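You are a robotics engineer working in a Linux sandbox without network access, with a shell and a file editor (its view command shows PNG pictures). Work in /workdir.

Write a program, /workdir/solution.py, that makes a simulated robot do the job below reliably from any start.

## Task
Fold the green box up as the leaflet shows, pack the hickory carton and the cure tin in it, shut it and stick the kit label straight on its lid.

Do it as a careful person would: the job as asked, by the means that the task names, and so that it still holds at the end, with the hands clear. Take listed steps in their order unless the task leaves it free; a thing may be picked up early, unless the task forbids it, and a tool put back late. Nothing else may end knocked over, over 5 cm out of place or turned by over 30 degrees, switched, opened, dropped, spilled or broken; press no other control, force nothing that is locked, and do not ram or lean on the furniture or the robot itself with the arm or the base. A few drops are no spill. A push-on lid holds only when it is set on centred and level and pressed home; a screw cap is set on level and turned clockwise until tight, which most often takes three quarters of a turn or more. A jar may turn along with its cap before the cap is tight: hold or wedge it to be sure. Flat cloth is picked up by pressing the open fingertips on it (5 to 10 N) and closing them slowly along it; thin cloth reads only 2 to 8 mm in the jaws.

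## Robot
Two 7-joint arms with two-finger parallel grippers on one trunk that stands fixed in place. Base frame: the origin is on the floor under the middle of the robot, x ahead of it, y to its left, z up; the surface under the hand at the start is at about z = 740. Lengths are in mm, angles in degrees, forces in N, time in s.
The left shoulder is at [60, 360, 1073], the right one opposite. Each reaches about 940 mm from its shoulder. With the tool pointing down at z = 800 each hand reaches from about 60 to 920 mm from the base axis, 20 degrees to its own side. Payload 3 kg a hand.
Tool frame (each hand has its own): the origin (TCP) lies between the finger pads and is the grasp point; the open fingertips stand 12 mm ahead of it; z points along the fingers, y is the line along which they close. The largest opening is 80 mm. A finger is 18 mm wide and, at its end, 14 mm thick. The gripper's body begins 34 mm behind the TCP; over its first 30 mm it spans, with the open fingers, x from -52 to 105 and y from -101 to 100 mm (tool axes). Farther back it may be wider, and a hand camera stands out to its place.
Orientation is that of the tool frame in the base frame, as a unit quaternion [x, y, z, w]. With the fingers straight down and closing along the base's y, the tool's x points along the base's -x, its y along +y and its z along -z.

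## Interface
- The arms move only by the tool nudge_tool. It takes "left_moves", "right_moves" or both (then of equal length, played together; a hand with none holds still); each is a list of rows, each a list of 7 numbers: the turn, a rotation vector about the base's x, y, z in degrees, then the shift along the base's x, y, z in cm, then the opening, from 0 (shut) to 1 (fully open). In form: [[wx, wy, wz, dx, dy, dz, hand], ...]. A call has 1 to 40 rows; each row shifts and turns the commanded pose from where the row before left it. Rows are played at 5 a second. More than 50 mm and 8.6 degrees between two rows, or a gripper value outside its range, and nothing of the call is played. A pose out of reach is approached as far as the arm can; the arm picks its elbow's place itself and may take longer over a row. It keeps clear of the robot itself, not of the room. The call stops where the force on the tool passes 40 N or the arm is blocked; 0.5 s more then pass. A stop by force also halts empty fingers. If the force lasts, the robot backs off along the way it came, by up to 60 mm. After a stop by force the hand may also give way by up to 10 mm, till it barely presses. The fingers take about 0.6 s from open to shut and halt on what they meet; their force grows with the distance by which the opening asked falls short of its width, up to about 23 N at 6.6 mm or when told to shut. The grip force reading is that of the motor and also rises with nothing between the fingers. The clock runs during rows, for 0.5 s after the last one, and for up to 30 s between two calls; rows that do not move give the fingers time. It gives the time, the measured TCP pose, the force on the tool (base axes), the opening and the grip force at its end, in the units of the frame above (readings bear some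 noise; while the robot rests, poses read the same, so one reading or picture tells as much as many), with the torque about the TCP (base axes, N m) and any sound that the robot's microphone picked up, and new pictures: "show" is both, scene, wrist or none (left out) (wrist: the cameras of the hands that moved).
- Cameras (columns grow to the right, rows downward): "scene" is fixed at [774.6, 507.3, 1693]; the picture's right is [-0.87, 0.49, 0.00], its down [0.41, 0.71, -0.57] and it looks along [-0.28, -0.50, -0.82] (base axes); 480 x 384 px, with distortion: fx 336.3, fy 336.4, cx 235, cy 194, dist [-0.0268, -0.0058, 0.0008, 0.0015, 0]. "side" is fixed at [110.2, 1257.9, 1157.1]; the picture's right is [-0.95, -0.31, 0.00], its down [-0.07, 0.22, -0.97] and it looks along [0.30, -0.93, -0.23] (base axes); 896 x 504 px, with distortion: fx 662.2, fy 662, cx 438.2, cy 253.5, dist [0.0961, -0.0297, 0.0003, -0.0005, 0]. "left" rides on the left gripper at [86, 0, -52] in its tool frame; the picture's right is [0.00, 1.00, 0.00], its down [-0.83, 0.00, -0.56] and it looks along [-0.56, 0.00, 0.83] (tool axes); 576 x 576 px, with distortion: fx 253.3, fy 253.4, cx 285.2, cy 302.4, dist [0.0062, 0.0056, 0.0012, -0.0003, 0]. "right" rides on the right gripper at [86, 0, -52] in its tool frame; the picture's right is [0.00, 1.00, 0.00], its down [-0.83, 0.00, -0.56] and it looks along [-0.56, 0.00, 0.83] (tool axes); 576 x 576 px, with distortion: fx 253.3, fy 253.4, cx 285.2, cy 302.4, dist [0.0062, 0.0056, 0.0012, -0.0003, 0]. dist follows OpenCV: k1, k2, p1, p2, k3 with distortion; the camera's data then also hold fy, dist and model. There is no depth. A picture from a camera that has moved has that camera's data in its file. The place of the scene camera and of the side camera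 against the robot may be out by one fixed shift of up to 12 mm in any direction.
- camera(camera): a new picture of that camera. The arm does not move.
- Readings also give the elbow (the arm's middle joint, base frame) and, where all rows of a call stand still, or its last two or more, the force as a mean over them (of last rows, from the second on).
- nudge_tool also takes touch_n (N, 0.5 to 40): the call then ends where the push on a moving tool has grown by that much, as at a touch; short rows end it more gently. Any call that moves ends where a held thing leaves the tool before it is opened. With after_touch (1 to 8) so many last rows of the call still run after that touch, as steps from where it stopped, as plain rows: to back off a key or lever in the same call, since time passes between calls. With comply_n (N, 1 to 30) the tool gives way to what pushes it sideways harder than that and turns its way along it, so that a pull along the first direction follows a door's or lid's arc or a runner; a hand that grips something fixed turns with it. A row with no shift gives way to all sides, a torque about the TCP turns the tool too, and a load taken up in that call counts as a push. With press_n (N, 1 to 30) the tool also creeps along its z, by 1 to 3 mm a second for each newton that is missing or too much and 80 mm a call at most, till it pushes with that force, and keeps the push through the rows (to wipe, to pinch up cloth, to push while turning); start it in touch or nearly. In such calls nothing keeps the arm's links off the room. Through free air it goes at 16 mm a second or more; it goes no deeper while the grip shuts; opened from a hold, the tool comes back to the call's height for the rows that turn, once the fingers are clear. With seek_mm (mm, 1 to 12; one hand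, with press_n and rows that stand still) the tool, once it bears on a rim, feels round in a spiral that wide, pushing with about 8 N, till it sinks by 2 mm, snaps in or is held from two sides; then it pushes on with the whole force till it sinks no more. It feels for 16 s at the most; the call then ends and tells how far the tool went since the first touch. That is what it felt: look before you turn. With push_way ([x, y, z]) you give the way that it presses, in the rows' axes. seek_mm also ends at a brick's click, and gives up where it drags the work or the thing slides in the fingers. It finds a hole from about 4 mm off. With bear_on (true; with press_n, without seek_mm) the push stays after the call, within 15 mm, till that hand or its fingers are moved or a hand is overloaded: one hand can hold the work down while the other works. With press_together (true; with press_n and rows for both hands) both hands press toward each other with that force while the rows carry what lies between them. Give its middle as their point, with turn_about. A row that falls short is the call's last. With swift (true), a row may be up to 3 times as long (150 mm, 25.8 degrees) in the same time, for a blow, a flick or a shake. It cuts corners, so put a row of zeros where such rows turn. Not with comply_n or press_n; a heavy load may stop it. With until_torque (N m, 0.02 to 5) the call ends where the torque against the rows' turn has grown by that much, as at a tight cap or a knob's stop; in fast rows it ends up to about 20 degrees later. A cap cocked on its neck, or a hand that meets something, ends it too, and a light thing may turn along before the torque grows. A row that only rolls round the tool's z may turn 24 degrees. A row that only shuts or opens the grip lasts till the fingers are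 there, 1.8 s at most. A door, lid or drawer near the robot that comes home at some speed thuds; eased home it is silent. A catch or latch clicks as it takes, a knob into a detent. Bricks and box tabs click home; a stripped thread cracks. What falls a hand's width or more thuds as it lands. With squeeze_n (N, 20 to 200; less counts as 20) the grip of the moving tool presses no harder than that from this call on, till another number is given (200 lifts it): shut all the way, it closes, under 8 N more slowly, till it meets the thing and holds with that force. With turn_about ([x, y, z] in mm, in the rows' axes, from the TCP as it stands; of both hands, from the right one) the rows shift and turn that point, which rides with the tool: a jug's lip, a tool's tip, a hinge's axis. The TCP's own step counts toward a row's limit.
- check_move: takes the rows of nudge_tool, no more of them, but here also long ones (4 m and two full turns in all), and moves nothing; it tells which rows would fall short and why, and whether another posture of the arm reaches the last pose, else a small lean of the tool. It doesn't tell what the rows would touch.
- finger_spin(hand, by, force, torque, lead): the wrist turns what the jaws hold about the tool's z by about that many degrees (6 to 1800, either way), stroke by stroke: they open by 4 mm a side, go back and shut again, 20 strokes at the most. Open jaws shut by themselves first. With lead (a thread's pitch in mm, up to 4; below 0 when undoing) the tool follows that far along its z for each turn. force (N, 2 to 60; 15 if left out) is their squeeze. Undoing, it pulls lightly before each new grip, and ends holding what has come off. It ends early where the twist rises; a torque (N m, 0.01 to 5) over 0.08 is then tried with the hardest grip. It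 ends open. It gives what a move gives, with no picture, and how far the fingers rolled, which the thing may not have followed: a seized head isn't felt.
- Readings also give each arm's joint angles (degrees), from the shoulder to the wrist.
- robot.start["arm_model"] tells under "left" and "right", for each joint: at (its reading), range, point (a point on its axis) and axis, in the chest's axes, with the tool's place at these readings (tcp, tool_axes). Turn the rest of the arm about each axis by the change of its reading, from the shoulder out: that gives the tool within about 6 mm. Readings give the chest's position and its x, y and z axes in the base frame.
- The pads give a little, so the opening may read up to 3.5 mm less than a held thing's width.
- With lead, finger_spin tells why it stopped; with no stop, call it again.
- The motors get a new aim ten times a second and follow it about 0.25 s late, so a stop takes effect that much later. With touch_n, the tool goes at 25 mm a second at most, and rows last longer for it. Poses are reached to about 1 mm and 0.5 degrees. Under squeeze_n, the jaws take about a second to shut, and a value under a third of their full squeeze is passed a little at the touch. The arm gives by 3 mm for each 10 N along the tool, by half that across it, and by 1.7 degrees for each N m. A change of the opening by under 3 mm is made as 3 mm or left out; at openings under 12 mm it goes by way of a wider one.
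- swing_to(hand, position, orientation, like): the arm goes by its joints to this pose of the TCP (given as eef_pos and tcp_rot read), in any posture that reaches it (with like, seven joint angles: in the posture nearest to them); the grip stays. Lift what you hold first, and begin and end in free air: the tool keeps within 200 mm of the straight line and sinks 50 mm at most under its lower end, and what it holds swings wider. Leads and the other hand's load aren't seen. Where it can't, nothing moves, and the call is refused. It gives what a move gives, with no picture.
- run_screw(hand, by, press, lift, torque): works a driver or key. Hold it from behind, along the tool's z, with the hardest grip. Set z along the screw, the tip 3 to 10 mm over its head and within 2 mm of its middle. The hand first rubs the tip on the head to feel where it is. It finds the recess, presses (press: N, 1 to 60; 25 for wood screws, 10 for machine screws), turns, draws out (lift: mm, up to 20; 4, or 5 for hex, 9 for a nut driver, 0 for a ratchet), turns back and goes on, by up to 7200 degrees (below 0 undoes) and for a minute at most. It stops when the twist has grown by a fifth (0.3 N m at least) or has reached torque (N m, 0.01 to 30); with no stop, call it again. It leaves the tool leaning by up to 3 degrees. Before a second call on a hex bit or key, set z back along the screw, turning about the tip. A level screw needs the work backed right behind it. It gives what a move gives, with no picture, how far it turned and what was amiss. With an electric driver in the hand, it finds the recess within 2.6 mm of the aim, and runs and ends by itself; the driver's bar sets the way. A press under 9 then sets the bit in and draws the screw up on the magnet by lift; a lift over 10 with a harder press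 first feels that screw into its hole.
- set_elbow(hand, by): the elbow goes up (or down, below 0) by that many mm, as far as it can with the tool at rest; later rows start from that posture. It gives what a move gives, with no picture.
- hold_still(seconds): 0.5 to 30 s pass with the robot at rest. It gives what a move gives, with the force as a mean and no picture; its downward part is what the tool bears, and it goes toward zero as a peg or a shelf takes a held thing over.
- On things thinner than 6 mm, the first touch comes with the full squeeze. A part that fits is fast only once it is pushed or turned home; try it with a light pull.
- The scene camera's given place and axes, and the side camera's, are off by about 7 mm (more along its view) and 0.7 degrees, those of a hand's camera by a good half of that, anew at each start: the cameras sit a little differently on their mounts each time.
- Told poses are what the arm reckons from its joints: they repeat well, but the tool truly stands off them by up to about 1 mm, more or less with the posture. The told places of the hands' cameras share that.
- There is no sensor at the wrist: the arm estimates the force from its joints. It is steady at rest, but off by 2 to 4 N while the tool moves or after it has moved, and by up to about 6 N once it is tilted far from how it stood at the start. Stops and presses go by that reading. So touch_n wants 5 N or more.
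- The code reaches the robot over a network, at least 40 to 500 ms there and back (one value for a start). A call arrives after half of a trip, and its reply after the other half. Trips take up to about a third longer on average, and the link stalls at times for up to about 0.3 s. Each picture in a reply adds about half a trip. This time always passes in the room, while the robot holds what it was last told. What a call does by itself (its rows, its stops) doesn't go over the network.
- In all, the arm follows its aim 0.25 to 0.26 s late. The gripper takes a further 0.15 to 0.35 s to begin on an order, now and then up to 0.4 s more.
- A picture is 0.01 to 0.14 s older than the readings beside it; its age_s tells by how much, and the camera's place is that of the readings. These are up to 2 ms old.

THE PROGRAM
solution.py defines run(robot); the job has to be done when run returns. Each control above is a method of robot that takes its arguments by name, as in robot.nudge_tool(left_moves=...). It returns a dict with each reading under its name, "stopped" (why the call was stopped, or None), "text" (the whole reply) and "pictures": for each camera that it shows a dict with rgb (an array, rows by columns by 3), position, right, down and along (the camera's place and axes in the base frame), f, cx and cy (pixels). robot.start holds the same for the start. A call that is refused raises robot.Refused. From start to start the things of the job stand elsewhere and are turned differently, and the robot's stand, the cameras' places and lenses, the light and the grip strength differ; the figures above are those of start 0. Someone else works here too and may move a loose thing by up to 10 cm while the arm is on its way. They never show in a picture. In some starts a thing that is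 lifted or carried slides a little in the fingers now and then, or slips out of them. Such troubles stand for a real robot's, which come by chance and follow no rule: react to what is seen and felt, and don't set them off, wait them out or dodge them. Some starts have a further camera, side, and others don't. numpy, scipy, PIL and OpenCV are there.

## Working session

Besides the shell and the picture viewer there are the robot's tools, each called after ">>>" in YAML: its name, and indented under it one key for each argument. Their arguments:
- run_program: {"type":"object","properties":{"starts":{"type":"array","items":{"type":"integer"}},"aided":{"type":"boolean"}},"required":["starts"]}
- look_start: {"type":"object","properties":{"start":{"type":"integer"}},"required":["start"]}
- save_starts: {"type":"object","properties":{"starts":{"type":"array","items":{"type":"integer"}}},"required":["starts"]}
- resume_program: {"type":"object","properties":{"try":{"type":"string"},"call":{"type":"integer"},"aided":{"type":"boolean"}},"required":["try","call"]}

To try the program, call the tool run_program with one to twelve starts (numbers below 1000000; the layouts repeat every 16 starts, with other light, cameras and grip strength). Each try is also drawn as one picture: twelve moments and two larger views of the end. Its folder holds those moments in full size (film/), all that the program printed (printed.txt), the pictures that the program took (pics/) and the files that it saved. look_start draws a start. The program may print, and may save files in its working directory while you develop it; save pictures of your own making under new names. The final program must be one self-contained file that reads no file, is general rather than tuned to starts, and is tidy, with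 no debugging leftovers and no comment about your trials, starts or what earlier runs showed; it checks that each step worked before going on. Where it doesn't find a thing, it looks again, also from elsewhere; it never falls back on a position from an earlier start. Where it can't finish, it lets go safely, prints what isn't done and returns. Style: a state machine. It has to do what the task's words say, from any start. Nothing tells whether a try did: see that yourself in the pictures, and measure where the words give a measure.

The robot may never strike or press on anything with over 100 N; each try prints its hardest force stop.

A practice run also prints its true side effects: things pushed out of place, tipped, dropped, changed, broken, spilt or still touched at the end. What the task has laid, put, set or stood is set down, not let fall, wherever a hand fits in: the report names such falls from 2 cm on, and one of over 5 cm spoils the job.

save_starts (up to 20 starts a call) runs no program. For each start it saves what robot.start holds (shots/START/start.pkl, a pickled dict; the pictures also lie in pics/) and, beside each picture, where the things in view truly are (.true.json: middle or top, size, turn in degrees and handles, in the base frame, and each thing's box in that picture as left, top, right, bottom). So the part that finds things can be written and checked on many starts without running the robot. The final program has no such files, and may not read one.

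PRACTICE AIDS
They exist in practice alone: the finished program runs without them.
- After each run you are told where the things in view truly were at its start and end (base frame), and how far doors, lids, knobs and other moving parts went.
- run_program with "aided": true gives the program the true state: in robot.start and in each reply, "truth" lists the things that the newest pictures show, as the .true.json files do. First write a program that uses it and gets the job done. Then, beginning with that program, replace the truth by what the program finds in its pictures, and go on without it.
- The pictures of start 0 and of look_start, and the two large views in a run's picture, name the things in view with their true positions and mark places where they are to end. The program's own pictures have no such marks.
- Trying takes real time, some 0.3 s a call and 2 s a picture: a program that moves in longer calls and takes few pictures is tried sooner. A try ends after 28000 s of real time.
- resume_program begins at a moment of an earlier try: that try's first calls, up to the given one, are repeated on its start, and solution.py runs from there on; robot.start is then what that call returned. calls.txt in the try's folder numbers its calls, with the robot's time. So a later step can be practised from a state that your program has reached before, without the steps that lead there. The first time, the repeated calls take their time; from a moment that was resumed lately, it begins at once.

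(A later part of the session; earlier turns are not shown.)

View /workdir/tmp/a.png

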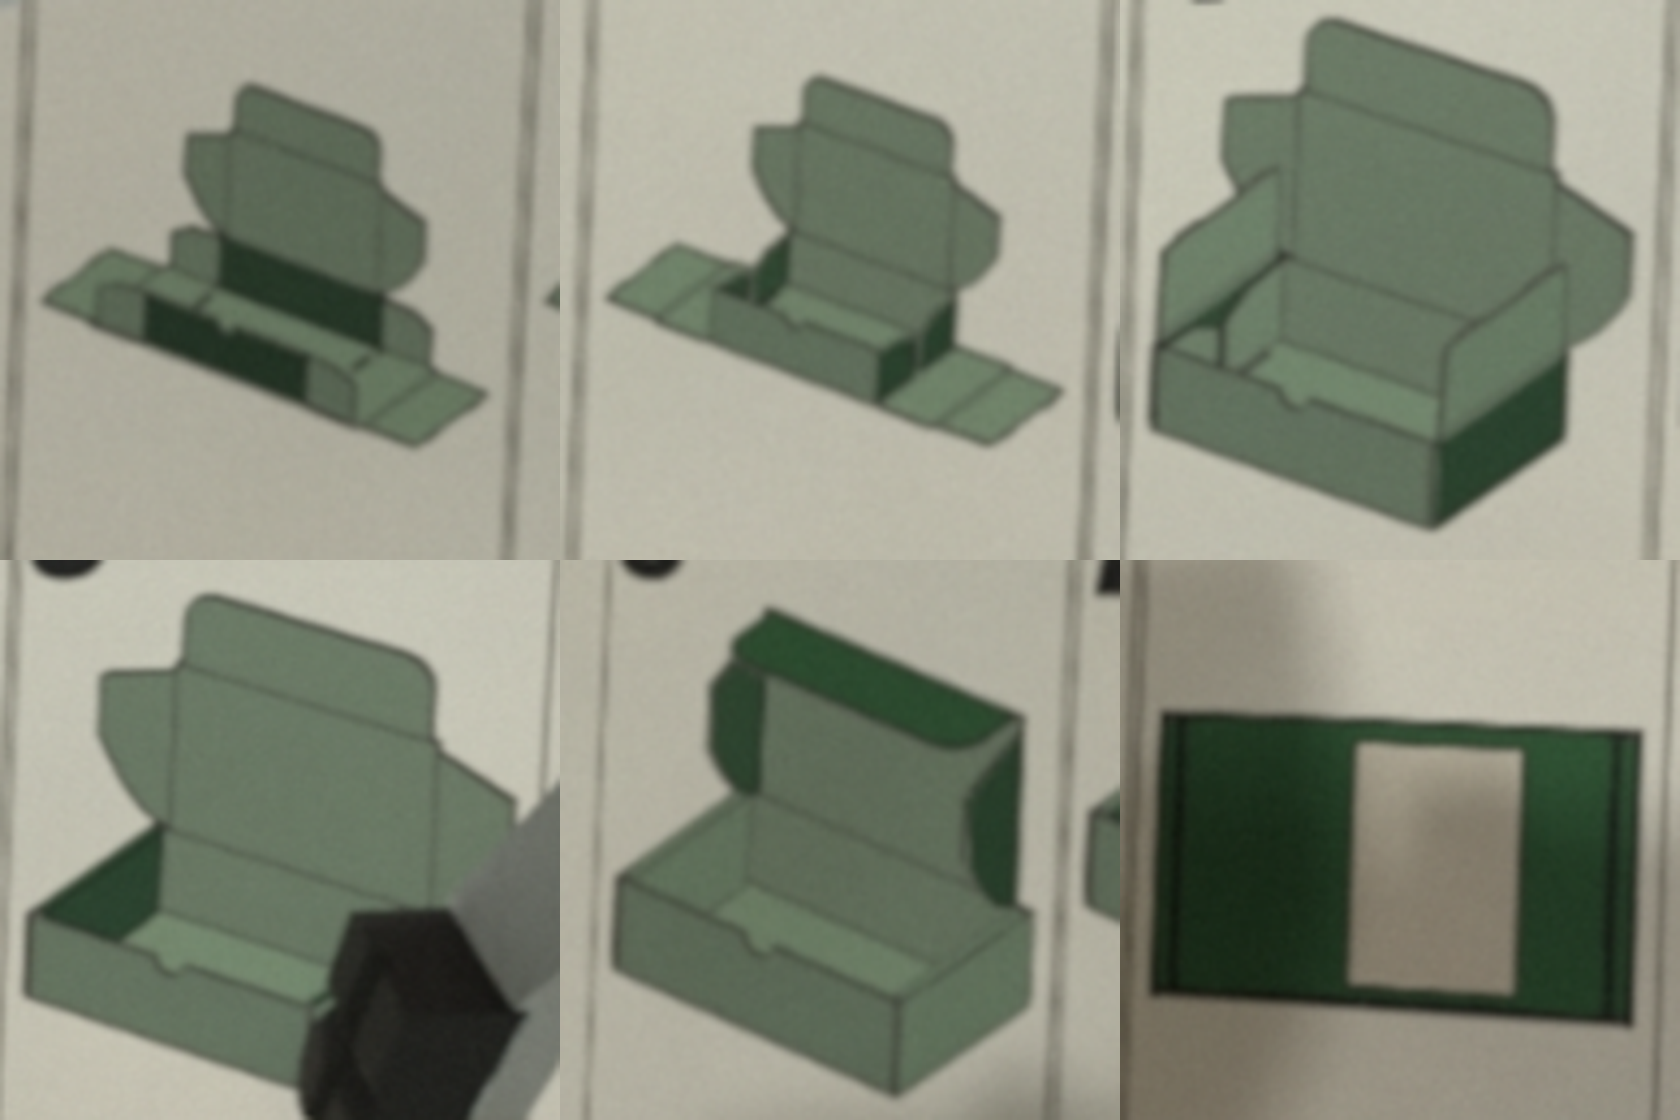

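View /workdir/tmp/b.png

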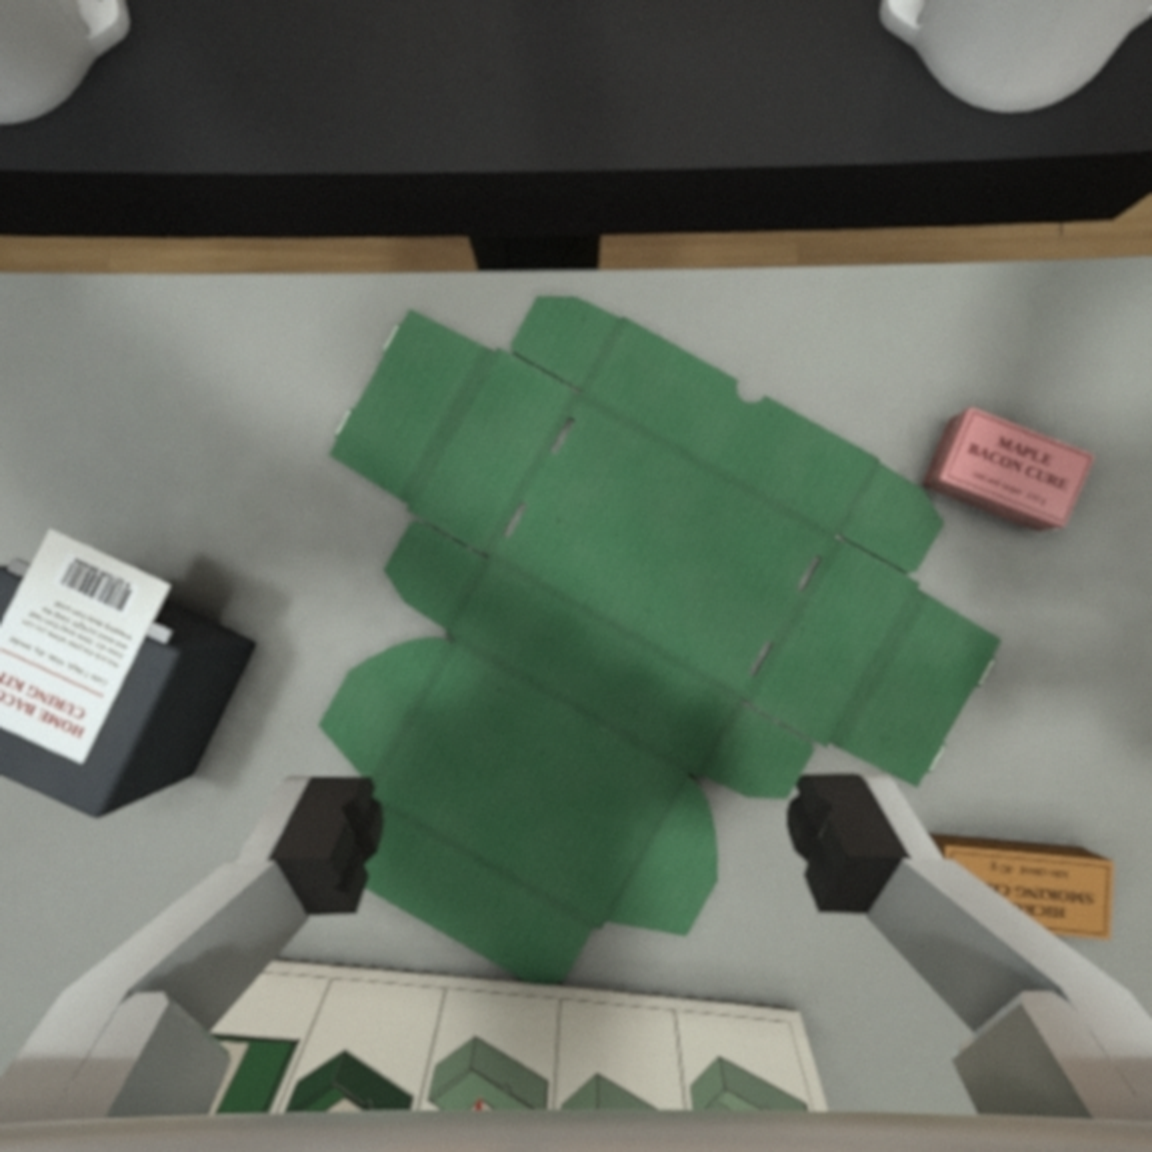

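```bash
cd /workdir; cat > tmp/geom.py <<'EOF'
import json, numpy as np, collections, cv2
from PIL import Image
acc=collections.defaultdict(list)
for i in range(16):
    T={}
    for c in ['scene','left','right','side']:
        for t in json.load(open(f'shots/{i}/pics/000_{c}.true.json'))['things']: T.setdefault(t['name'],t)
    b=T['green box']; c=np.array(b['centre'][:2])
    # refine yaw from axes
    yaw=np.radians(b['yaw'])
    R=np.array([[np.cos(yaw),-np.sin(yaw)],[np.sin(yaw),np.cos(yaw)]])
    for n,t in T.items():
        if 'moves' in t:
            f=lambda p:R.T@(np.array(p[:2])-c)
            acc[n].append(np.r_[f(t['pivot']),f(t['centre']),f(t['handles'][0]) if 'handles' in t else [0,0],R.T@np.array(t['axis'][:2]),t['pivot'][2]])
        if n=='green box inside': acc[n].append(R.T@(np.array(t['top'][:2])-c))
for n in sorted(acc): print(n,len(acc[n]),np.round(np.mean(acc[n],0),1))
cam=json.load(open('runs/002_start3/pics/009_right.json'))
im=np.array(Image.open('runs/002_start3/pics/009_right.png').convert('RGB'))
yaw=np.radians(-120); s=2.5
us=np.arange(-270,270,1/s); vs=np.arange(340,-160,-1/s)
U,V=np.meshgrid(us,vs)
P=np.stack([435+U*np.cos(yaw)-V*np.sin(yaw),110+U*np.sin(yaw)+V*np.cos(yaw),743+0*U],-1)-cam['position']
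x=P@cam['right']/(P@cam['along']); y=P@cam['down']/(P@cam['along'])
k1,k2,p1,p2,k3=cam['dist']; r2=x*x+y*y; d=1+k1*r2+k2*r2*r2
xd=x*d+2*p1*x*y+p2*(r2+2*x*x); yd=y*d+p1*(r2+2*y*y)+2*p2*x*y
out=cv2.remap(im,(xd*cam['f']+cam['cx']).astype('f4'),(yd*cam['fy']+cam['cy']).astype('f4'),cv2.INTER_CUBIC)
for u in range(-250,251,50):
    cv2.line(out,(int((u+270)*s),0),(int((u+270)*s),out.shape[0]),(255,255,0),1); cv2.putText(out,str(u),(int((u+270)*s),12),0,0.5,(255,255,0))
for v in range(-150,341,50):
    cv2.line(out,(0,int((340-v)*s)),(out.shape[1],int((340-v)*s)),(255,255,0),1); cv2.putText(out,str(v),(0,int((340-v)*s)),0,0.5,(255,255,0))
Image.fromarray(out).save('tmp/a.png')
EOF
python3 tmp/geom.py
```

```text
green box back wall 12 [ 4.000e-01  6.660e+01  5.000e-01  9.910e+01  0.000e+00  0.000e+00
  1.000e+00 -0.000e+00  7.412e+02]
green box front wall 6 [ 0.000e+00 -6.660e+01 -1.000e-01 -9.900e+01  0.000e+00  0.000e+00
 -1.000e+00 -0.000e+00  7.415e+02]
green box inside 16 [0.3 3.9]
green box left back ear 6 [-104.6   99.9 -134.6   98.  -159.    94.     0.     1.   741.5]
green box left front ear 11 [-104.9  -99.6 -134.9  -97.8 -159.5  -93.5    0.     1.   741.5]
green box left inner wall 13 [-1.799e+02  2.000e-01 -2.121e+02  2.000e-01 -2.364e+02  3.000e-01
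  0.000e+00  1.000e+00  7.414e+02]
green box left lid wing 5 [ -96.6  194.8 -121.2  198.1 -144.8  212.     0.     1.   741.6]
green box left outer wall 10 [-1.082e+02  1.000e-01 -1.410e+02  1.000e-01  0.000e+00  0.000e+00
  0.000e+00  1.000e+00  7.414e+02]
green box left wall top 14 [-1.732e+02  3.000e-01 -1.766e+02  3.000e-01  0.000e+00  0.000e+00
  0.000e+00  1.000e+00  7.414e+02]
green box lid 10 [ 2.000e-01  1.316e+02  5.000e-01  1.964e+02  0.000e+00  0.000e+00
  1.000e+00 -0.000e+00  7.412e+02]
green box right back ear 13 [105.3  99.9 135.3  97.7 159.7  93.6  -0.   -1.  741.2]
green box right front ear 7 [105.3 -99.5 135.3 -97.6 159.8 -93.7   0.   -1.  741.4]
green box right inner wall 12 [ 1.803e+02  0.000e+00  2.123e+02 -1.000e-01  2.365e+02 -1.000e-01
 -0.000e+00 -1.000e+00  7.414e+02]
green box right lid wing 12 [ 97.4 194.9 121.7 197.8 145.3 211.9  -0.   -1.  741.2]
green box right outer wall 12 [ 1.083e+02 -1.000e-01  1.412e+02 -1.000e-01  0.000e+00  0.000e+00
 -0.000e+00 -1.000e+00  7.414e+02]
green box right wall top 12 [ 1.735e+02 -1.000e-01  1.772e+02 -1.000e-01  0.000e+00  0.000e+00
 -0.000e+00 -1.000e+00  7.414e+02]
green box tuck flap 7 [5.000e-01 2.610e+02 7.000e-01 2.900e+02 5.000e-01 3.112e+02 1.000e+00
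 0.000e+00 7.410e+02]
```

View /workdir/tmp/a.png

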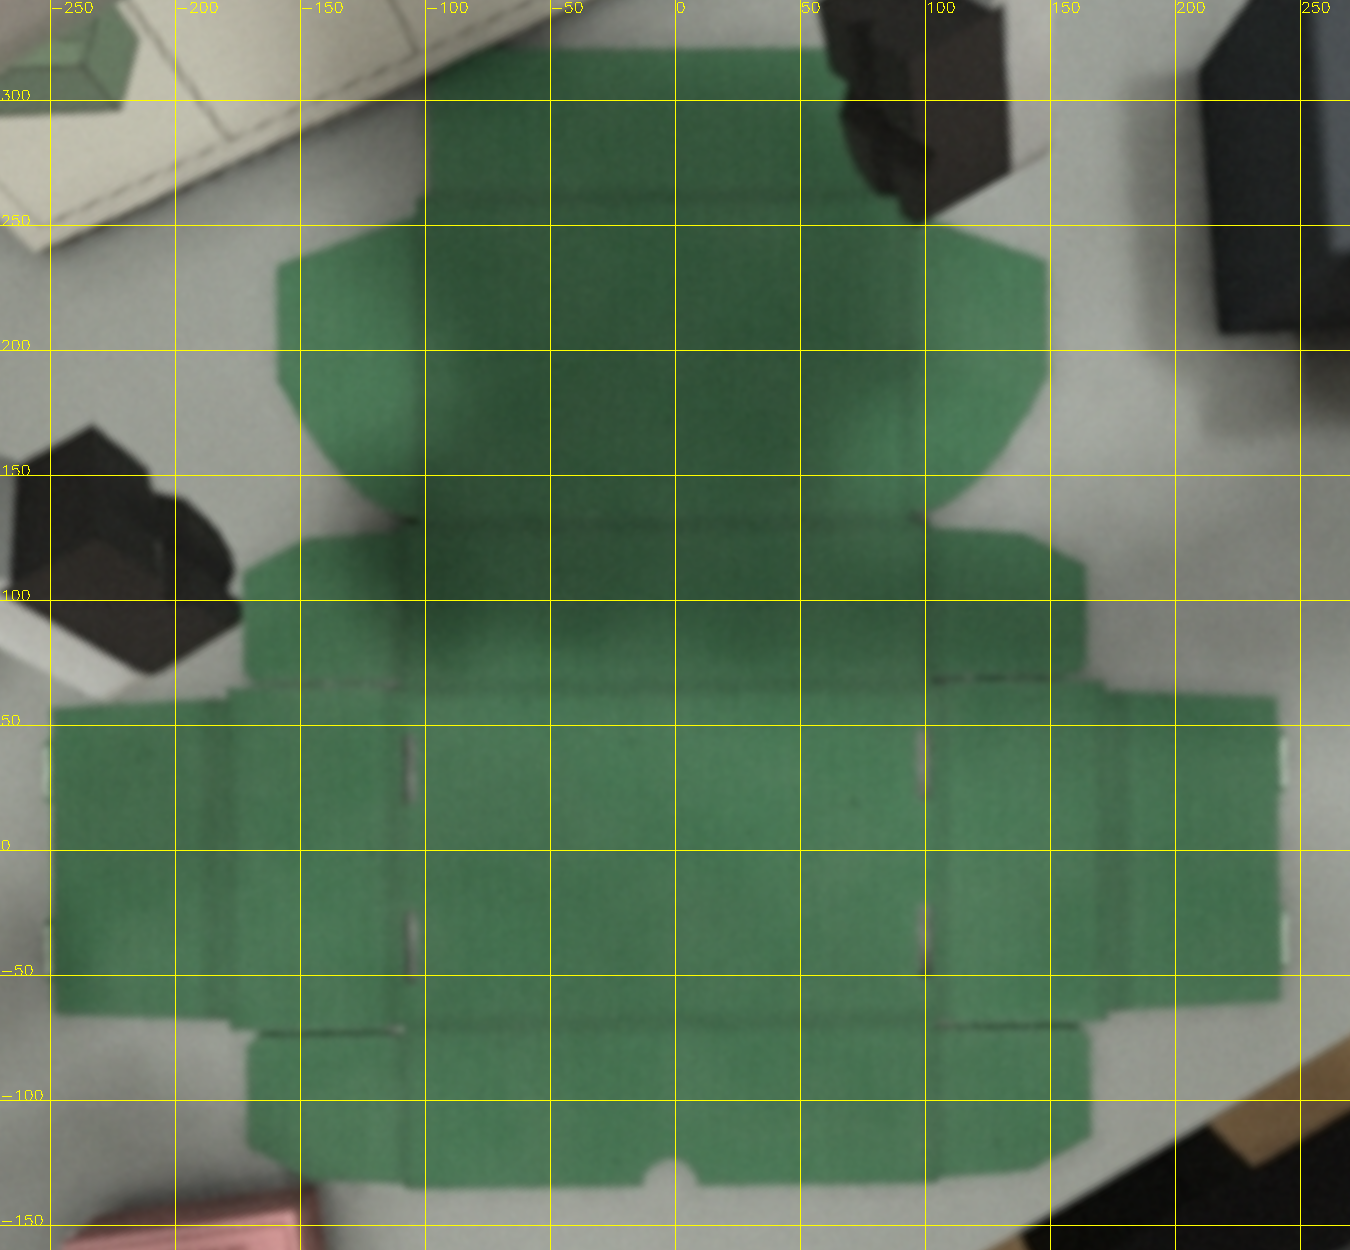

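```bash
cd /workdir; pip list 2>/dev/null | head -40; which gcc g++ cc; mkdir -p dev; cat > dev/lib.py <<'EOF'
import numpy as np, os, pickle, time
from scipy.spatial.transform import Rotation as Rot, Slerp
np.set_printoptions(precision=1, suppress=True, linewidth=200)
A = lambda *a: np.array(a if len(a) > 1 else a[0], float)
def unit(v):
    v = A(v); return v/np.linalg.norm(v)
def frame(z, x):
    z = unit(z); x = A(x); x = unit(x - z*(x@z))
    return Rot.from_matrix(np.c_[x, np.cross(z, x), z])
def rot(axis, deg): return Rot.from_rotvec(unit(axis)*deg, degrees=True)
X, Y, Z = np.eye(3)
sind = lambda a: np.sin(np.radians(a)); cosd = lambda a: np.cos(np.radians(a))
SHORT = {'front wall':'F','back wall':'B','lid':'lid','tuck flap':'tuck','left front ear':'LFe','right front ear':'RFe','left back ear':'LBe','right back ear':'RBe',
 'left outer wall':'LO','right outer wall':'RO','left wall top':'LT','right wall top':'RT','left inner wall':'LI','right inner wall':'RI','left lid wing':'Lw','right lid wing':'Rw'}
class Bot:
    def __init__(s, robot):
        s.robot = robot; s.r = robot.start; s.n = 0
        s.op = {h: min(1, max(0, s.r[h+'_finger_gap']/80)) for h in ('left', 'right')}
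        for h in s.op:
            if s.r[h+'_finger_gap'] < 1.5: s.op[h] = 0
        s.truth = {}; s.note(s.r)
        s.c = A(0,0,0); s.B = Rot.identity()
    def note(s, r):
        s.r = r
        s.fresh = {t['name']: t for t in r.get('truth') or []}
        s.truth.update(s.fresh)
    def box_from_truth(s):
        b = s.truth['green box']; s.c = A(b['centre'][0], b['centre'][1], 740); 
        ys = []
        yaw = b['yaw']
        s.B = rot(Z, yaw)
    def pose(s, h):
        return s.B.inv().apply(A(s.r[h+'_eef_pos'])-s.c), s.B.inv()*Rot.from_quat(s.r[h+'_tcp_rot'])
    def tip(s, h):
        p, R = s.pose(h); return p + R.apply([0,0,12])
    def force(s, h): return s.B.inv().apply(s.r[h+'_force'])
    def rows(s, left=None, right=None, step=30, ang=7):
        ways = {h: w for h, w in (('left', left), ('right', right)) if w}
        n = max(len(w) for w in ways.values())
        cur = {h: s.pose(h) for h in ways}; op = dict(s.op); out = {h: [] for h in ways}
        for i in range(n):
            seg = {}; k = 1
            for h, w in ways.items():
                wp = w[min(i, len(w)-1)]
                p = cur[h][0] if wp[0] is None else A(wp[0]); R = cur[h][1] if len(wp) < 2 or wp[1] is None else wp[1]
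                o = wp[2] if len(wp) > 2 and wp[2] is not None else op[h]
                d = s.B.apply(p-cur[h][0]); rv = s.B.apply((R*cur[h][1].inv()).as_rotvec(degrees=True))
                seg[h] = (d, rv, o); cur[h] = (p, R); op[h] = o
                k = max(k, int(np.ceil(np.linalg.norm(d)/step)), int(np.ceil(np.linalg.norm(rv)/ang)))
            for h, (d, rv, o) in seg.items():
                out[h] += [[float(x) for x in list(rv/k)+list(d/k/10)+[o]]]*k
        return out, op
    def go(s, left=None, right=None, step=30, ang=7, tag='', **kw):
        out, op = s.rows(left, right, step, ang)
        n = len(next(iter(out.values())))
        for i in range(0, n, 40):
            k = dict(kw)
            if i+40 < n: k.pop('show', None)
            r = s.robot.nudge_tool(**{h+'_moves': v[i:i+40] for h, v in out.items()}, **k)
            s.n += 1; s.note(r)
            if r['stopped']: break
        s.op = op
        s.log(tag, out.keys())
        return r
    def call(s, name, **kw):
        r = getattr(s.robot, name)(**kw); s.n += 1
        if name != 'check_move' and 'left_eef_pos' in r: s.note(r)
        return r
    def look(s, cam):
        r = s.robot.camera(camera=cam); s.n += 1
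        s.fresh = {t['name']: t for t in r.get('truth') or []}; s.truth.update(s.fresh)
        return r
    def angles(s):
        return ' '.join('%s=%.0f' % (v, s.fresh['green box '+k]['now']) for k, v in SHORT.items() if 'green box '+k in s.fresh)
    def log(s, tag, hands=('left', 'right')):
        r = s.r; t = '#%d %s t=%.0f' % (s.n, tag, r['time_s'])
        for h in ('left', 'right'):
            t += ' | %s tip%s F%s g%.1f' % (h[0], s.tip(h), s.force(h), r[h+'_finger_gap'])
        if r['stopped']: t += ' STOP: ' + str(r['stopped'])
        extra = [l for l in r['text'].split('\n') if not l.startswith(('left_', 'right_', 'time_s', 'chest')) and l.strip()]
        if extra: t += ' || ' + ' / '.join(extra)[:300]
        print(t)
        a = s.angles()
        if a:
            b = s.fresh.get('green box')
            print('      ', a, ('box %s yaw %.0f tilt %s' % (s.B.inv().apply(A(b['centre'])-s.c), b['yaw'], b['tilt'])) if b else '')
def T(tip, R, op=None):
    """waypoint from the middle of the fingertips"""
    return (A(tip) - R.apply([0,0,12]), R, op)
EOF
cat > mk.sh <<'EOF'
#!/bin/bash
cd /workdir; cat dev/lib.py "$@" > solution.py; python3 -m py_compile solution.py
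EOF
chmod +x mk.sh
cat > dev/e1.py <<'EOF'
def run(robot):
    b = Bot(robot)
    # left hand posed, right camera looks at it
    RL = frame(-Z, Y)
    b.go(left=[((560,150,950), RL, 0.0)], right=[((560,-200,1000), frame(-Z,-Y), 1.0)])
    RC = frame([0,cosd(34),sind(34)*-1*-1*0-0], [0,0,1])
    # camera axis level: tool pitched
    z = A(0,cosd(34),sind(34)); RC = frame(z, [0,-sind(34),cosd(34)])
    RC = frame([0,sind(50),-cosd(50)],[0,-cosd(50),-sind(50)])
    b.go(right=[((560,0,1010), RC, 1.0)], show='both')
    b.go(left=[((560,150,950), frame(-Z,-X), 0.0)], right=[(None,)], show='wrist')
    b.go(left=[((560,150,950), frame(-Z,-X), 1.0)], right=[((560,40,1000), RC, 1.0)], show='wrist')
    b.go(left=[((560,150,950), RL, 0.0)], right=[(None,)], show='wrist')
    b.go(left=[((560,150,950), RL, 0.5)], right=[(None,)], show='wrist')
    print(b.r['text'])
    r = b.look('side'); print(r.keys(), r['text'])
    r = b.call('check_move', right_moves=[[0,0,0,0,20,0,1]]); print(r)
    r = b.call('check_move', right_moves=[[0,0,0,0,1,0,1]]*20); print(r)
EOF
./mk.sh dev/e1.py
```

```text
which: no gcc in (/usr/local/sbin:/usr/local/bin:/usr/sbin:/usr/bin:/sbin:/bin)
which: no g++ in (/usr/local/sbin:/usr/local/bin:/usr/sbin:/usr/bin:/sbin:/bin)
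which: no cc in (/usr/local/sbin:/usr/local/bin:/usr/sbin:/usr/bin:/sbin:/bin)
```

>>> run_program:
  starts: [1]
  aided: true

```text
start 1: the program ran to its end; ended at 15 s after 9 calls; force stops 0; side effects: none; picture: runs/003_start1/film.png
truly, at the start (base frame, mm): green box middle [488.0, 8.0, 741.0], turned -87.0 degrees; hickory carton middle [673.0, 294.0, 750.0], turned -88.0 degrees; green box inside top [492.0, 8.0, 743.0], turned -87.0 degrees; cure tin middle [503.0, 460.0, 750.0], turned -61.0 degrees; kit label middle [603.0, -306.0, 815.0], turned -118.0 degrees; label feeder middle [626.0, -318.0, 777.0], turned -118.0 degrees; green box left inner wall middle [476.0, 220.0, 741.0], turned to 0.0 degrees (shut 90.0, open 0.0); green box left wall top middle [478.0, 185.0, 741.0], turned to 0.0 degrees (shut 90.0, open 0.0); green box right back ear middle [594.0, -121.0, 741.0], turned to 0.0 degrees (shut 90.0, open 0.0); green box right lid wing middle [693.0, -102.0, 741.0], turned to 0.0 degrees (shut 90.0, open 0.0); green box left outer wall middle [480.0, 149.0, 741.0], turned to 0.0 degrees (shut 90.0, open 0.0); green box right inner wall middle [501.0, -204.0, 741.0], turned to 0.0 degrees (shut 90.0, open 0.0); green box right wall top middle [499.0, -169.0, 741.0], turned to 0.0 degrees (shut 90.0, open 0.0); green box left front ear middle [383.0, 137.0, 741.0], turned to -0.0 degrees (shut 90.0, open 0.0); green box right outer wall middle [497.0, -133.0, 741.0], turned to 0.0 degrees (shut 90.0, open 0.0); green box left back ear middle [578.0, 148.0, 741.0], turned to 0.0 degrees (shut 90.0, open 0.0)
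truly, at the end (base frame, mm): green box middle [488.0, 8.0, 741.0], turned -87.0 degrees; hickory carton middle [673.0, 294.0, 750.0], turned -88.0 degrees; green box inside top [492.0, 8.0, 743.0], turned -87.0 degrees; cure tin middle [503.0, 460.0, 750.0], turned -61.0 degrees; kit label middle [603.0, -306.0, 815.0], turned -118.0 degrees; green box left back ear middle [578.0, 148.0, 741.0], turned to 0.0 degrees (shut 90.0, open 0.0); green box left outer wall middle [480.0, 149.0, 741.0], turned to 0.0 degrees (shut 90.0, open 0.0); green box left wall top middle [478.0, 185.0, 741.0], turned to 0.0 degrees (shut 90.0, open 0.0); green box left inner wall middle [476.0, 220.0, 741.0], turned to 0.0 degrees (shut 90.0, open 0.0); green box left lid wing middle [679.0, 141.0, 741.0], turned to 0.0 degrees (shut 90.0, open 0.0); green box back wall middle [587.0, 14.0, 741.0], turned to -0.0 degrees (shut 90.0, open 0.0); green box left front ear middle [383.0, 137.0, 741.0], turned to -0.0 degrees (shut 90.0, open 0.0); green box lid middle [685.0, 19.0, 741.0], turned to -0.0 degrees (shut 90.0, open 0.0); green box right back ear middle [594.0, -121.0, 741.0], turned to 0.0 degrees (shut 90.0, open 0.0); green box front wall middle [390.0, 2.0, 741.0], turned to 0.0 degrees (shut 90.0, open 0.0); green box right outer wall middle [497.0, -133.0, 741.0], turned to 0.0 degrees (shut 90.0, open 0.0)
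truly, parts that move: green box left inner wall turns from 90 (shut) to 0 (open) degrees: 0 at the start, 0 to 0 on the way, 0 at the end; green box left wall top turns from 90 (shut) to 0 (open) degrees: 0 at the start, 0 to 0 on the way, 0 at the end; green box right back ear turns from 90 (shut) to 0 (open) degrees: 0 at the start, 0 to 0 on the way, 0 at the end; green box right lid wing turns from 90 (shut) to 0 (open) degrees: 0 at the start, 0 to 0 on the way, 0 at the end; green box left outer wall turns from 90 (shut) to 0 (open) degrees: 0 at the start, 0 to 0 on the way, 0 at the end; green box right inner wall turns from 90 (shut) to 0 (open) degrees: 0 at the start, 0 to 0 on the way, 0 at the end; green box right wall top turns from 90 (shut) to 0 (open) degrees: 0 at the start, 0 to 0 on the way, 0 at the end; green box left front ear turns from 90 (shut) to 0 (open) degrees: -0 at the start, -0 to -0 on the way, -0 at the end
, {'name': 'cure tin', 'centre': [503.0, 460.0, 750.0], 'size': [90.0, 54.0, 21.0], 'yaw': -61.0, 'tilt': 0, 'foot_top_z': [740.0, 761.0]}, {'name': 'kit label', 'centre': [603.0, -306.0, 815.0], 'size': [76.0, 114.0, 0.0], 'yaw': -118.0, 'tilt': 0, 'foot_top_z': [814.0, 816.0]}, {'name': 'green box left back ear', 'centre': [578.0, 148.0, 741.0], 'handles': [[573.0, 173.0, 741.0]], 'moves': 'turns', 'axis': [1.0, 0.06, 0.0], 'pivot': [582.0, 118.0, 741.0], 'now': 0.0, 'shut_open': [90.0, 0.0]}, {'name': 'green box left outer wall', 'centre': [480.0, 149.0, 741.0], 'moves': 'turns', 'axis': [1.0, 0.06, 0.0], 'pivot': [482.0, 116.0, 741.0], 'now': 0.0, 'shut_open': [90.0, 0.0]}, {'name': 'green box left wall top', 'centre': [478.0, 185.0, 741.0], 'moves': 'turns', 'axis': [1.0, 0.06, 0.0], 'pivot': [479.0, 181.0, 741.0], 'now': 0.0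, 'shut_open': [90.0, 0.0]}, {'name': 'green box left inner wall', 'centre': [476.0, 220.0, 741.0], 'handles': [[475.0, 244.0, 741.0]], 'moves': 'turns', 'axis': [1.0, 0.06, 0.0], 'pivot': [478.0, 188.0, 741.0], 'now': 0.0, 'shut_open': [90.0, 0.0]}, {'name': 'green box left lid wing', 'centre': [679.0, 141.0, 741.0], 'handles': [[692.0, 165.0, 741.0]], 'moves': 'turns', 'axis': [1.0, 0.06, 0.0], 'pivot': [677.0, 116.0, 741.0], 'now': 0.0, 'shut_open': [90.0, 0.0]}, {'name': 'green box back wall', 'centre': [587.0, 14.0, 741.0], 'moves': 'turns', 'axis': [0.06, -1.0, 0.0], 'pivot': [555.0, 12.0, 741.0], 'now': -0.0, 'shut_open': [90.0, 0.0]}, {'name': 'green box left front ear', 'centre': [383.0, 137.0, 741.0], 'handles': [[386.0, 162.0, 741.0]], 'moves': 'turns', 'axis': [1.0, 0.06, 0.0], 'pivot': [383.0, 107.0, 741.0], 'now': -0.0, 'shut_open': [90.0, 0.0]}, {'name': 'green box lid', 'centre': [685.0, 19.0, 741.0], 'moves': 'turns', 'axis': [0.06, -1.0, 0.0], 'pivot': [620.0, 16.0, 741.0], 'now': -0.0, 'shut_open': [90.0, 0.0]}, {'name': 'green box right back ear', 'centre': [594.0, -121.0, 741.0], 'handles': [[591.0, -146.0, 741.0]], 'moves': 'turns', 'axis': [-1.0, -0.06, 0.0], 'pivot': [594.0, -91.0, 741.0], 'now': 0.0, 'shut_open': [90.0, 0.0]}, {'name': 'green box front wall', 'centre': [390.0, 2.0, 741.0], 'moves': 'turns', 'axis': [-0.06, 1.0, 0.0], 'pivot': [422.0, 4.0, 741.0], 'now': 0.0, 'shut_open': [90.0, 0.0]}, {'name': 'green box right outer wall', 'centre': [497.0, -133.0, 741.0], 'moves': 'turns', 'axis': [-1.0, -0.06, 0.0], 'pivot': [495.0, -100.0, 741.0], 'now': 0.0, 'shut_open': [90.0, 0.0]}], 'pictures': {}}
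```

```bash
cd /workdir; cut -c1-600 runs/003_start1/printed.txt | grep -v '^left_\|^right_'; ls runs/003_start1/pics | grep png | tr '\n' ' '; cat > dev/mont.py <<'EOF'
import sys, glob
from PIL import Image, ImageDraw
# usage: mont.py cols size files...
cols=int(sys.argv[1]); sz=int(sys.argv[2]); fs=sys.argv[3:]
ims=[]
for f in fs:
    crop=None
    if '@' in f: f,c=f.split('@'); crop=tuple(map(int,c.split(',')))
    im=Image.open(f).convert('RGB')
    if crop: im=im.crop(crop)
    k=sz/im.size[0]; im=im.resize((sz,int(im.size[1]*k)),Image.LANCZOS)
    ImageDraw.Draw(im).text((3,3),f.split('/')[-1][:-4],fill=(255,255,0)); ims.append(im)
rows=[ims[i:i+cols] for i in range(0,len(ims),cols)]
H=[max(i.size[1] for i in r) for r in rows]
W=Image.new('RGB',(sz*min(cols,len(ims)),sum(H))); y=0
for r,h in zip(rows,H):
    for i,im in enumerate(r): W.paste(im,(i*sz,y))
    y+=h
W.save('/workdir/tmp/a.png')
EOF
python3 dev/mont.py 3 576 $(ls runs/003_start1/pics/*_right.png | tail -5) $(ls runs/003_start1/pics/*_side.png | tail -1)
```

```text
#1  t=3 | l tip[559.5 150.2 937.6] F[-1.7  0.8  1.1] g0.0 | r tip[ 559.6 -200.3  987.3] F[ 1.3 -2.1  1. ] g80.1 || left joints allow a turn about the tool's z of: [140.0, -190.0] / right joints allow a turn about the tool's z of: [190.0, -130.0]
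       B=-0 LFe=-0 LBe=0 RBe=0 LO=0 LT=0 RT=0 LI=0 RI=0 Lw=0 box [488.   8. 741.] yaw -87 tilt 0
#2  t=5 | l tip[559.4 150.  937.7] F[-1.   0.3  0.9] g0.0 | r tip[ 559.4    9.2 1002.6] F[-0.6  0.4  1.9] g80.1 || right joints allow a turn about the tool's z of: [230.0, -90.0]
       F=0 B=-0 lid=-0 LFe=-0 LBe=0 RBe=0 LO=0 RO=0 LT=0 LI=0 Lw=0 box [488.   8. 741.] yaw -87 tilt 0
#3  t=9 | l tip[559.9 150.2 937.7] F[-0.2  0.5  0.5] g0.0 | r tip[ 559.6    8.8 1002.3] F[-0.6  0.7  2. ] g80.1 || left joints allow a turn about the tool's z of: [230.0, -100.0] / right joints allow a turn about the tool's z of: [230.0, -90.0]
       F=0 B=-0 lid=-0 LFe=-0 LBe=0 RBe=0 LO=0 RO=0 LT=0 LI=0 Lw=0 box [488.   8. 741.] yaw -87 tilt 0
#4  t=10 | l tip[559.6 149.8 937.9] F[ 0.2  0.7 -0.4] g80.1 | r tip[560.3  49.5 993.3] F[-0.4 -0.6  2.9] g80.1 || left joints allow a turn about the tool's z of: [230.0, -100.0] / right joints allow a turn about the tool's z of: [230.0, -100.0]
       F=0 B=-0 lid=-0 LFe=-0 LBe=0 RBe=0 LO=0 RO=0 LT=0 LI=0 Lw=0 box [488.   8. 741.] yaw -87 tilt 0
#5  t=13 | l tip[559.6 149.8 937.9] F[ 0.9 -0.7  1.5] g0.0 | r tip[559.6  49.7 992.3] F[-0.2  0.1  2. ] g80.1 || left joints allow a turn about the tool's z of: [140.0, -190.0] / right joints allow a turn about the tool's z of: [230.0, -100.0]
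       F=0 B=-0 lid=-0 LFe=-0 LBe=0 RBe=0 LO=0 RO=0 LT=0 LI=0 Lw=0 box [488.   8. 741.] yaw -87 tilt 0
#6  t=14 | l tip[560.2 150.5 937.9] F[ 0.6 -0.9  1.4] g39.9 | r tip[559.6  49.7 992.3] F[0.  0.1 2. ] g80.1 || left joints allow a turn about the tool's z of: [140.0, -190.0] / right joints allow a turn about the tool's z of: [230.0, -100.0]
       F=0 B=-0 lid=-0 LFe=-0 LBe=0 RBe=0 LO=0 RO=0 LT=0 LI=0 Lw=0 box [488.   8. 741.] yaw -87 tilt 0
time_s: 14.3
left joints allow a turn about the tool's z of: [140.0, -190.0]
right joints allow a turn about the tool's z of: [230.0, -100.0]
chest position: [0.1, -0.1, 1073.1]
chest axes: [[1.0, 0.0, 0.0], [0.0, 1.0, 0.0], [0.0, 0.0, 1.0]]
dict_keys(['stopped', 'text', 'taken', 'truth', 'pictures']) taken
{'stopped': None, 'text': 'right hand would fall short: row 1 (row 1: the arm would meet the other arm; short by 86.0 mm and 0.0 degrees; no clear posture reaches the last pose from here; it does with the tool turned by [21.0, -14.0, -16.0] degrees about the base axes)', 'right hand would fall short': 'row 1 (row 1: the arm would meet the other arm; short by 86.0 mm and 0.0 degrees; no clear posture reaches the last pose from here; it does with the tool turned by [21.0, -14.0, -16.0] degrees about the base axes)', 'truth': [{'name': 'green box', 'centre': [488.0, 8.0, 741.0], 'size': [216.0, 1
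{'stopped': None, 'text': 'right hand would fall short: row 13, 14, 15, 16, 17, 18, 19, 20 (row 13: the arm would meet the other arm; short by 10.0 mm and 0.0 degrees; no clear posture reaches the last pose from here; it does with the tool turned by [21.0, -14.0, -16.0] degrees about the base axes)', 'right hand would fall short': 'row 13, 14, 15, 16, 17, 18, 19, 20 (row 13: the arm would meet the other arm; short by 10.0 mm and 0.0 degrees; no clear posture reaches the last pose from here; it does with the tool turned by [21.0, -14.0, -16.0] degrees about the base axes)', 'truth': [{'name': '
000_left.png 000_right.png 000_scene.png 000_side.png 002_right.png 002_scene.png 003_left.png 003_right.png 004_left.png 004_right.png 005_left.png 005_right.png 007_left.png 007_right.png 008_side.png 
```

View /workdir/tmp/a.png

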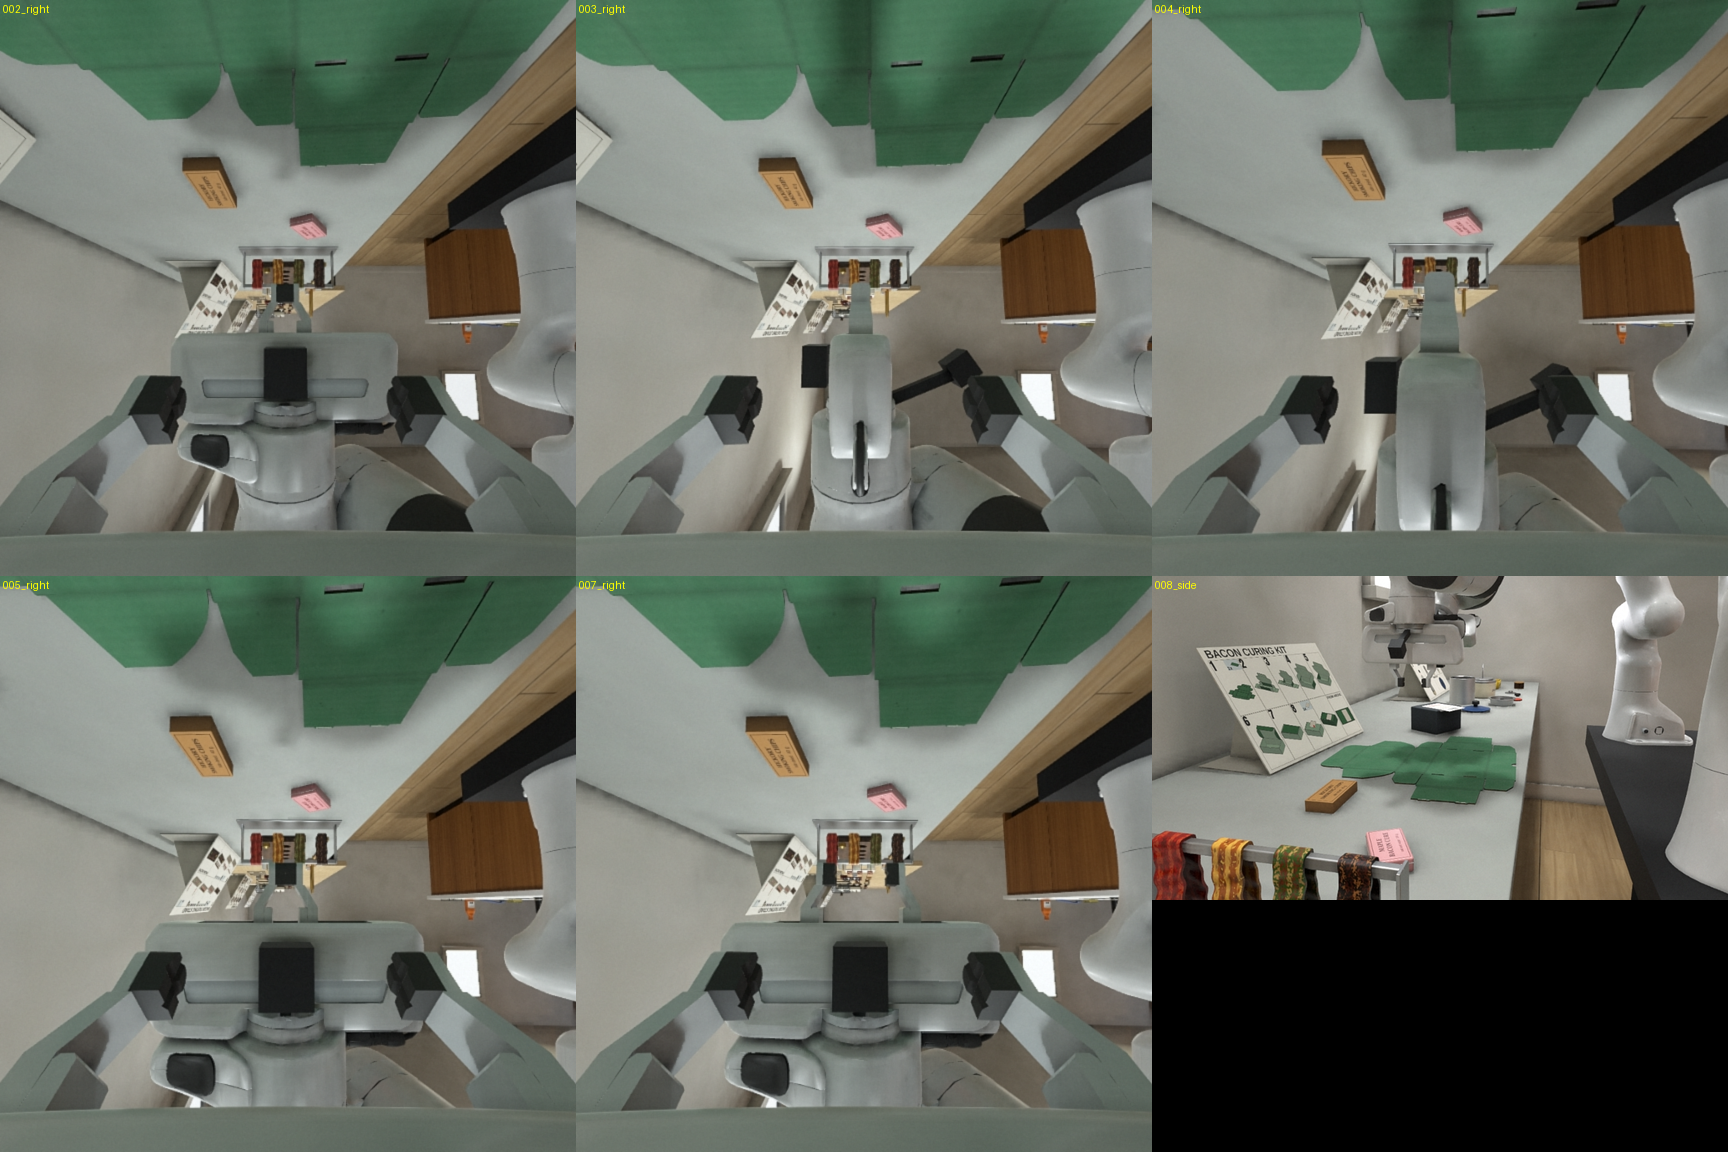

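```bash
cd /workdir; python3 - <<'EOF'
s=open('dev/lib.py').read()
s=s.replace("class Bot:","_f = open('log.txt', 'w')\ndef print(*a):\n    _f.write(' '.join(str(x) for x in a)+'\\n'); _f.flush()\nclass Bot:")
s=s.replace("('left_', 'right_', 'time_s', 'chest')","('left_', 'right_', 'time_s', 'chest', 'left joints', 'right joints')")
open('dev/lib.py','w').write(s)
EOF
cat > dev/e2.py <<'EOF'
def run(robot):
    b = Bot(robot); b.box_from_truth(); b.B = rot(Z, -86.7)
    RL = frame(-Z + 0.2*X, -X); RR = frame(-Z, X)
    b.go(left=[T((-70,20,120), RL, 0)], right=[T((70,-155,120), RR, 0)], step=45)
    b.go(left=[T((-70,20,15), RL, 0)], right=[T((70,-155,15), RR, 0)], step=45, show='both')
    b.go(right=[T((70,-155,-5), RR, 0)], step=2, touch_n=5, tag='touch table')
    z0 = b.tip('right')[2]
    b.go(right=[(None,)], tag='still')
    b.go(right=[T((70,-155,3), RR, 0)], tag='up')
    b.go(left=[T((-70,20,-5), RL, 0)], step=2, touch_n=5, tag='touch card')
    b.go(left=[(None,)]*5, press_n=15, bear_on=True, tag='bear')
    b.go(right=[T((70,-155,0.7), RR, 0)], tag='down')
    b.go(right=[T((70,-135,0.7), RR, 0)], step=1, touch_n=5, tag='touch edge', show='wrist')
    for k in range(4):
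        p, R = b.pose('right')
        b.go(right=[(p+A(0,0.5*k,5), RR)], step=1, press_n=6, push_way=[float(x) for x in b.B.apply(Y)], tag='lift', show='wrist')
    b.look('side')
EOF
./mk.sh dev/e2.py
```

```text
(no output)
```

>>> run_program:
  starts: [1]
  aided: true

```text
start 1: the program ran to its end; ended at 25 s after 14 calls; force stops 0; side effects: ck box is still touched; picture: runs/004_start1/film.png
truly, at the start (base frame, mm): green box middle [488.0, 8.0, 741.0], turned -87.0 degrees; hickory carton middle [673.0, 294.0, 750.0], turned -88.0 degrees; green box inside top [492.0, 8.0, 743.0], turned -87.0 degrees; cure tin middle [503.0, 460.0, 750.0], turned -61.0 degrees; kit label middle [603.0, -306.0, 815.0], turned -118.0 degrees; label feeder middle [626.0, -318.0, 777.0], turned -118.0 degrees; green box left inner wall middle [476.0, 220.0, 741.0], turned to 0.0 degrees (shut 90.0, open 0.0); green box left wall top middle [478.0, 185.0, 741.0], turned to 0.0 degrees (shut 90.0, open 0.0); green box right back ear middle [594.0, -121.0, 741.0], turned to 0.0 degrees (shut 90.0, open 0.0); green box right lid wing middle [693.0, -102.0, 741.0], turned to 0.0 degrees (shut 90.0, open 0.0); green box left outer wall middle [480.0, 149.0, 741.0], turned to 0.0 degrees (shut 90.0, open 0.0); green box right inner wall middle [501.0, -204.0, 741.0], turned to 0.0 degrees (shut 90.0, open 0.0); green box right wall top middle [499.0, -169.0, 741.0], turned to 0.0 degrees (shut 90.0, open 0.0); green box left front ear middle [383.0, 137.0, 741.0], turned to -0.0 degrees (shut 90.0, open 0.0); green box right outer wall middle [497.0, -133.0, 741.0], turned to 0.0 degrees (shut 90.0, open 0.0); green box left back ear middle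 [578.0, 148.0, 741.0], turned to 0.0 degrees (shut 90.0, open 0.0)
truly, at the end (base frame, mm): green box middle [494.0, 7.0, 741.0], turned -85.0 degrees; hickory carton middle [673.0, 294.0, 750.0], turned -88.0 degrees; green box inside top [498.0, 7.0, 743.0], turned -85.0 degrees; cure tin middle [503.0, 460.0, 750.0], turned -61.0 degrees; kit label middle [603.0, -306.0, 815.0], turned -118.0 degrees; green box left outer wall middle [481.0, 147.0, 742.0], turned to 0.0 degrees (shut 90.0, open 0.0); green box front wall middle [396.0, -3.0, 742.0], turned to 0.0 degrees (shut 90.0, open 0.0); green box right front ear middle [409.0, -137.0, 742.0], turned to 0.0 degrees (shut 90.0, open 0.0); green box left back ear middle [579.0, 150.0, 742.0], turned to 0.0 degrees (shut 90.0, open 0.0); green box left wall top middle [478.0, 183.0, 742.0], turned to -0.0 degrees (shut 90.0, open 0.0); green box back wall middle [593.0, 16.0, 741.0], turned to 0.0 degrees (shut 90.0, open 0.0); green box left front ear middle [384.0, 132.0, 742.0], turned to 0.0 degrees (shut 90.0, open 0.0); green box left inner wall middle [475.0, 218.0, 742.0], turned to -0.0 degrees (shut 90.0, open 0.0); green box right outer wall middle [507.0, -134.0, 742.0], turned to -0.0 degrees (shut 90.0, open 0.0); green box right wall top middle [511.0, -170.0, 742.0], turned to 0.0 degrees (shut 90.0, open 0.0); green box left lid wing middle [680.0, 146.0, 742.0], turned to 0.0 degrees (shut 90.0, open 0.0)
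truly, parts that move: green box left inner wall turns from 90 (shut) to 0 (open) degrees: 0 at the start, 0 to 0 on the way, -0 at the end; green box left wall top turns from 90 (shut) to 0 (open) degrees: 0 at the start, 0 to 0 on the way, -0 at the end; green box right back ear turns from 90 (shut) to 0 (open) degrees: 0 at the start, 0 to 0 on the way, 0 at the end; green box right lid wing turns from 90 (shut) to 0 (open) degrees: 0 at the start, 0 to 0 on the way, 0 at the end; green box left outer wall turns from 90 (shut) to 0 (open) degrees: 0 at the start, 0 to 0 on the way, 0 at the end; green box right inner wall turns from 90 (shut) to 0 (open) degrees: 0 at the start, 0 to 0 on the way, 0 at the end; green box right wall top turns from 90 (shut) to 0 (open) degrees: 0 at the start, 0 to 0 on the way, 0 at the end; green box left front ear turns from 90 (shut) to 0 (open) degrees: -0 at the start, -0 to -0 on the way, 0 at the end
```

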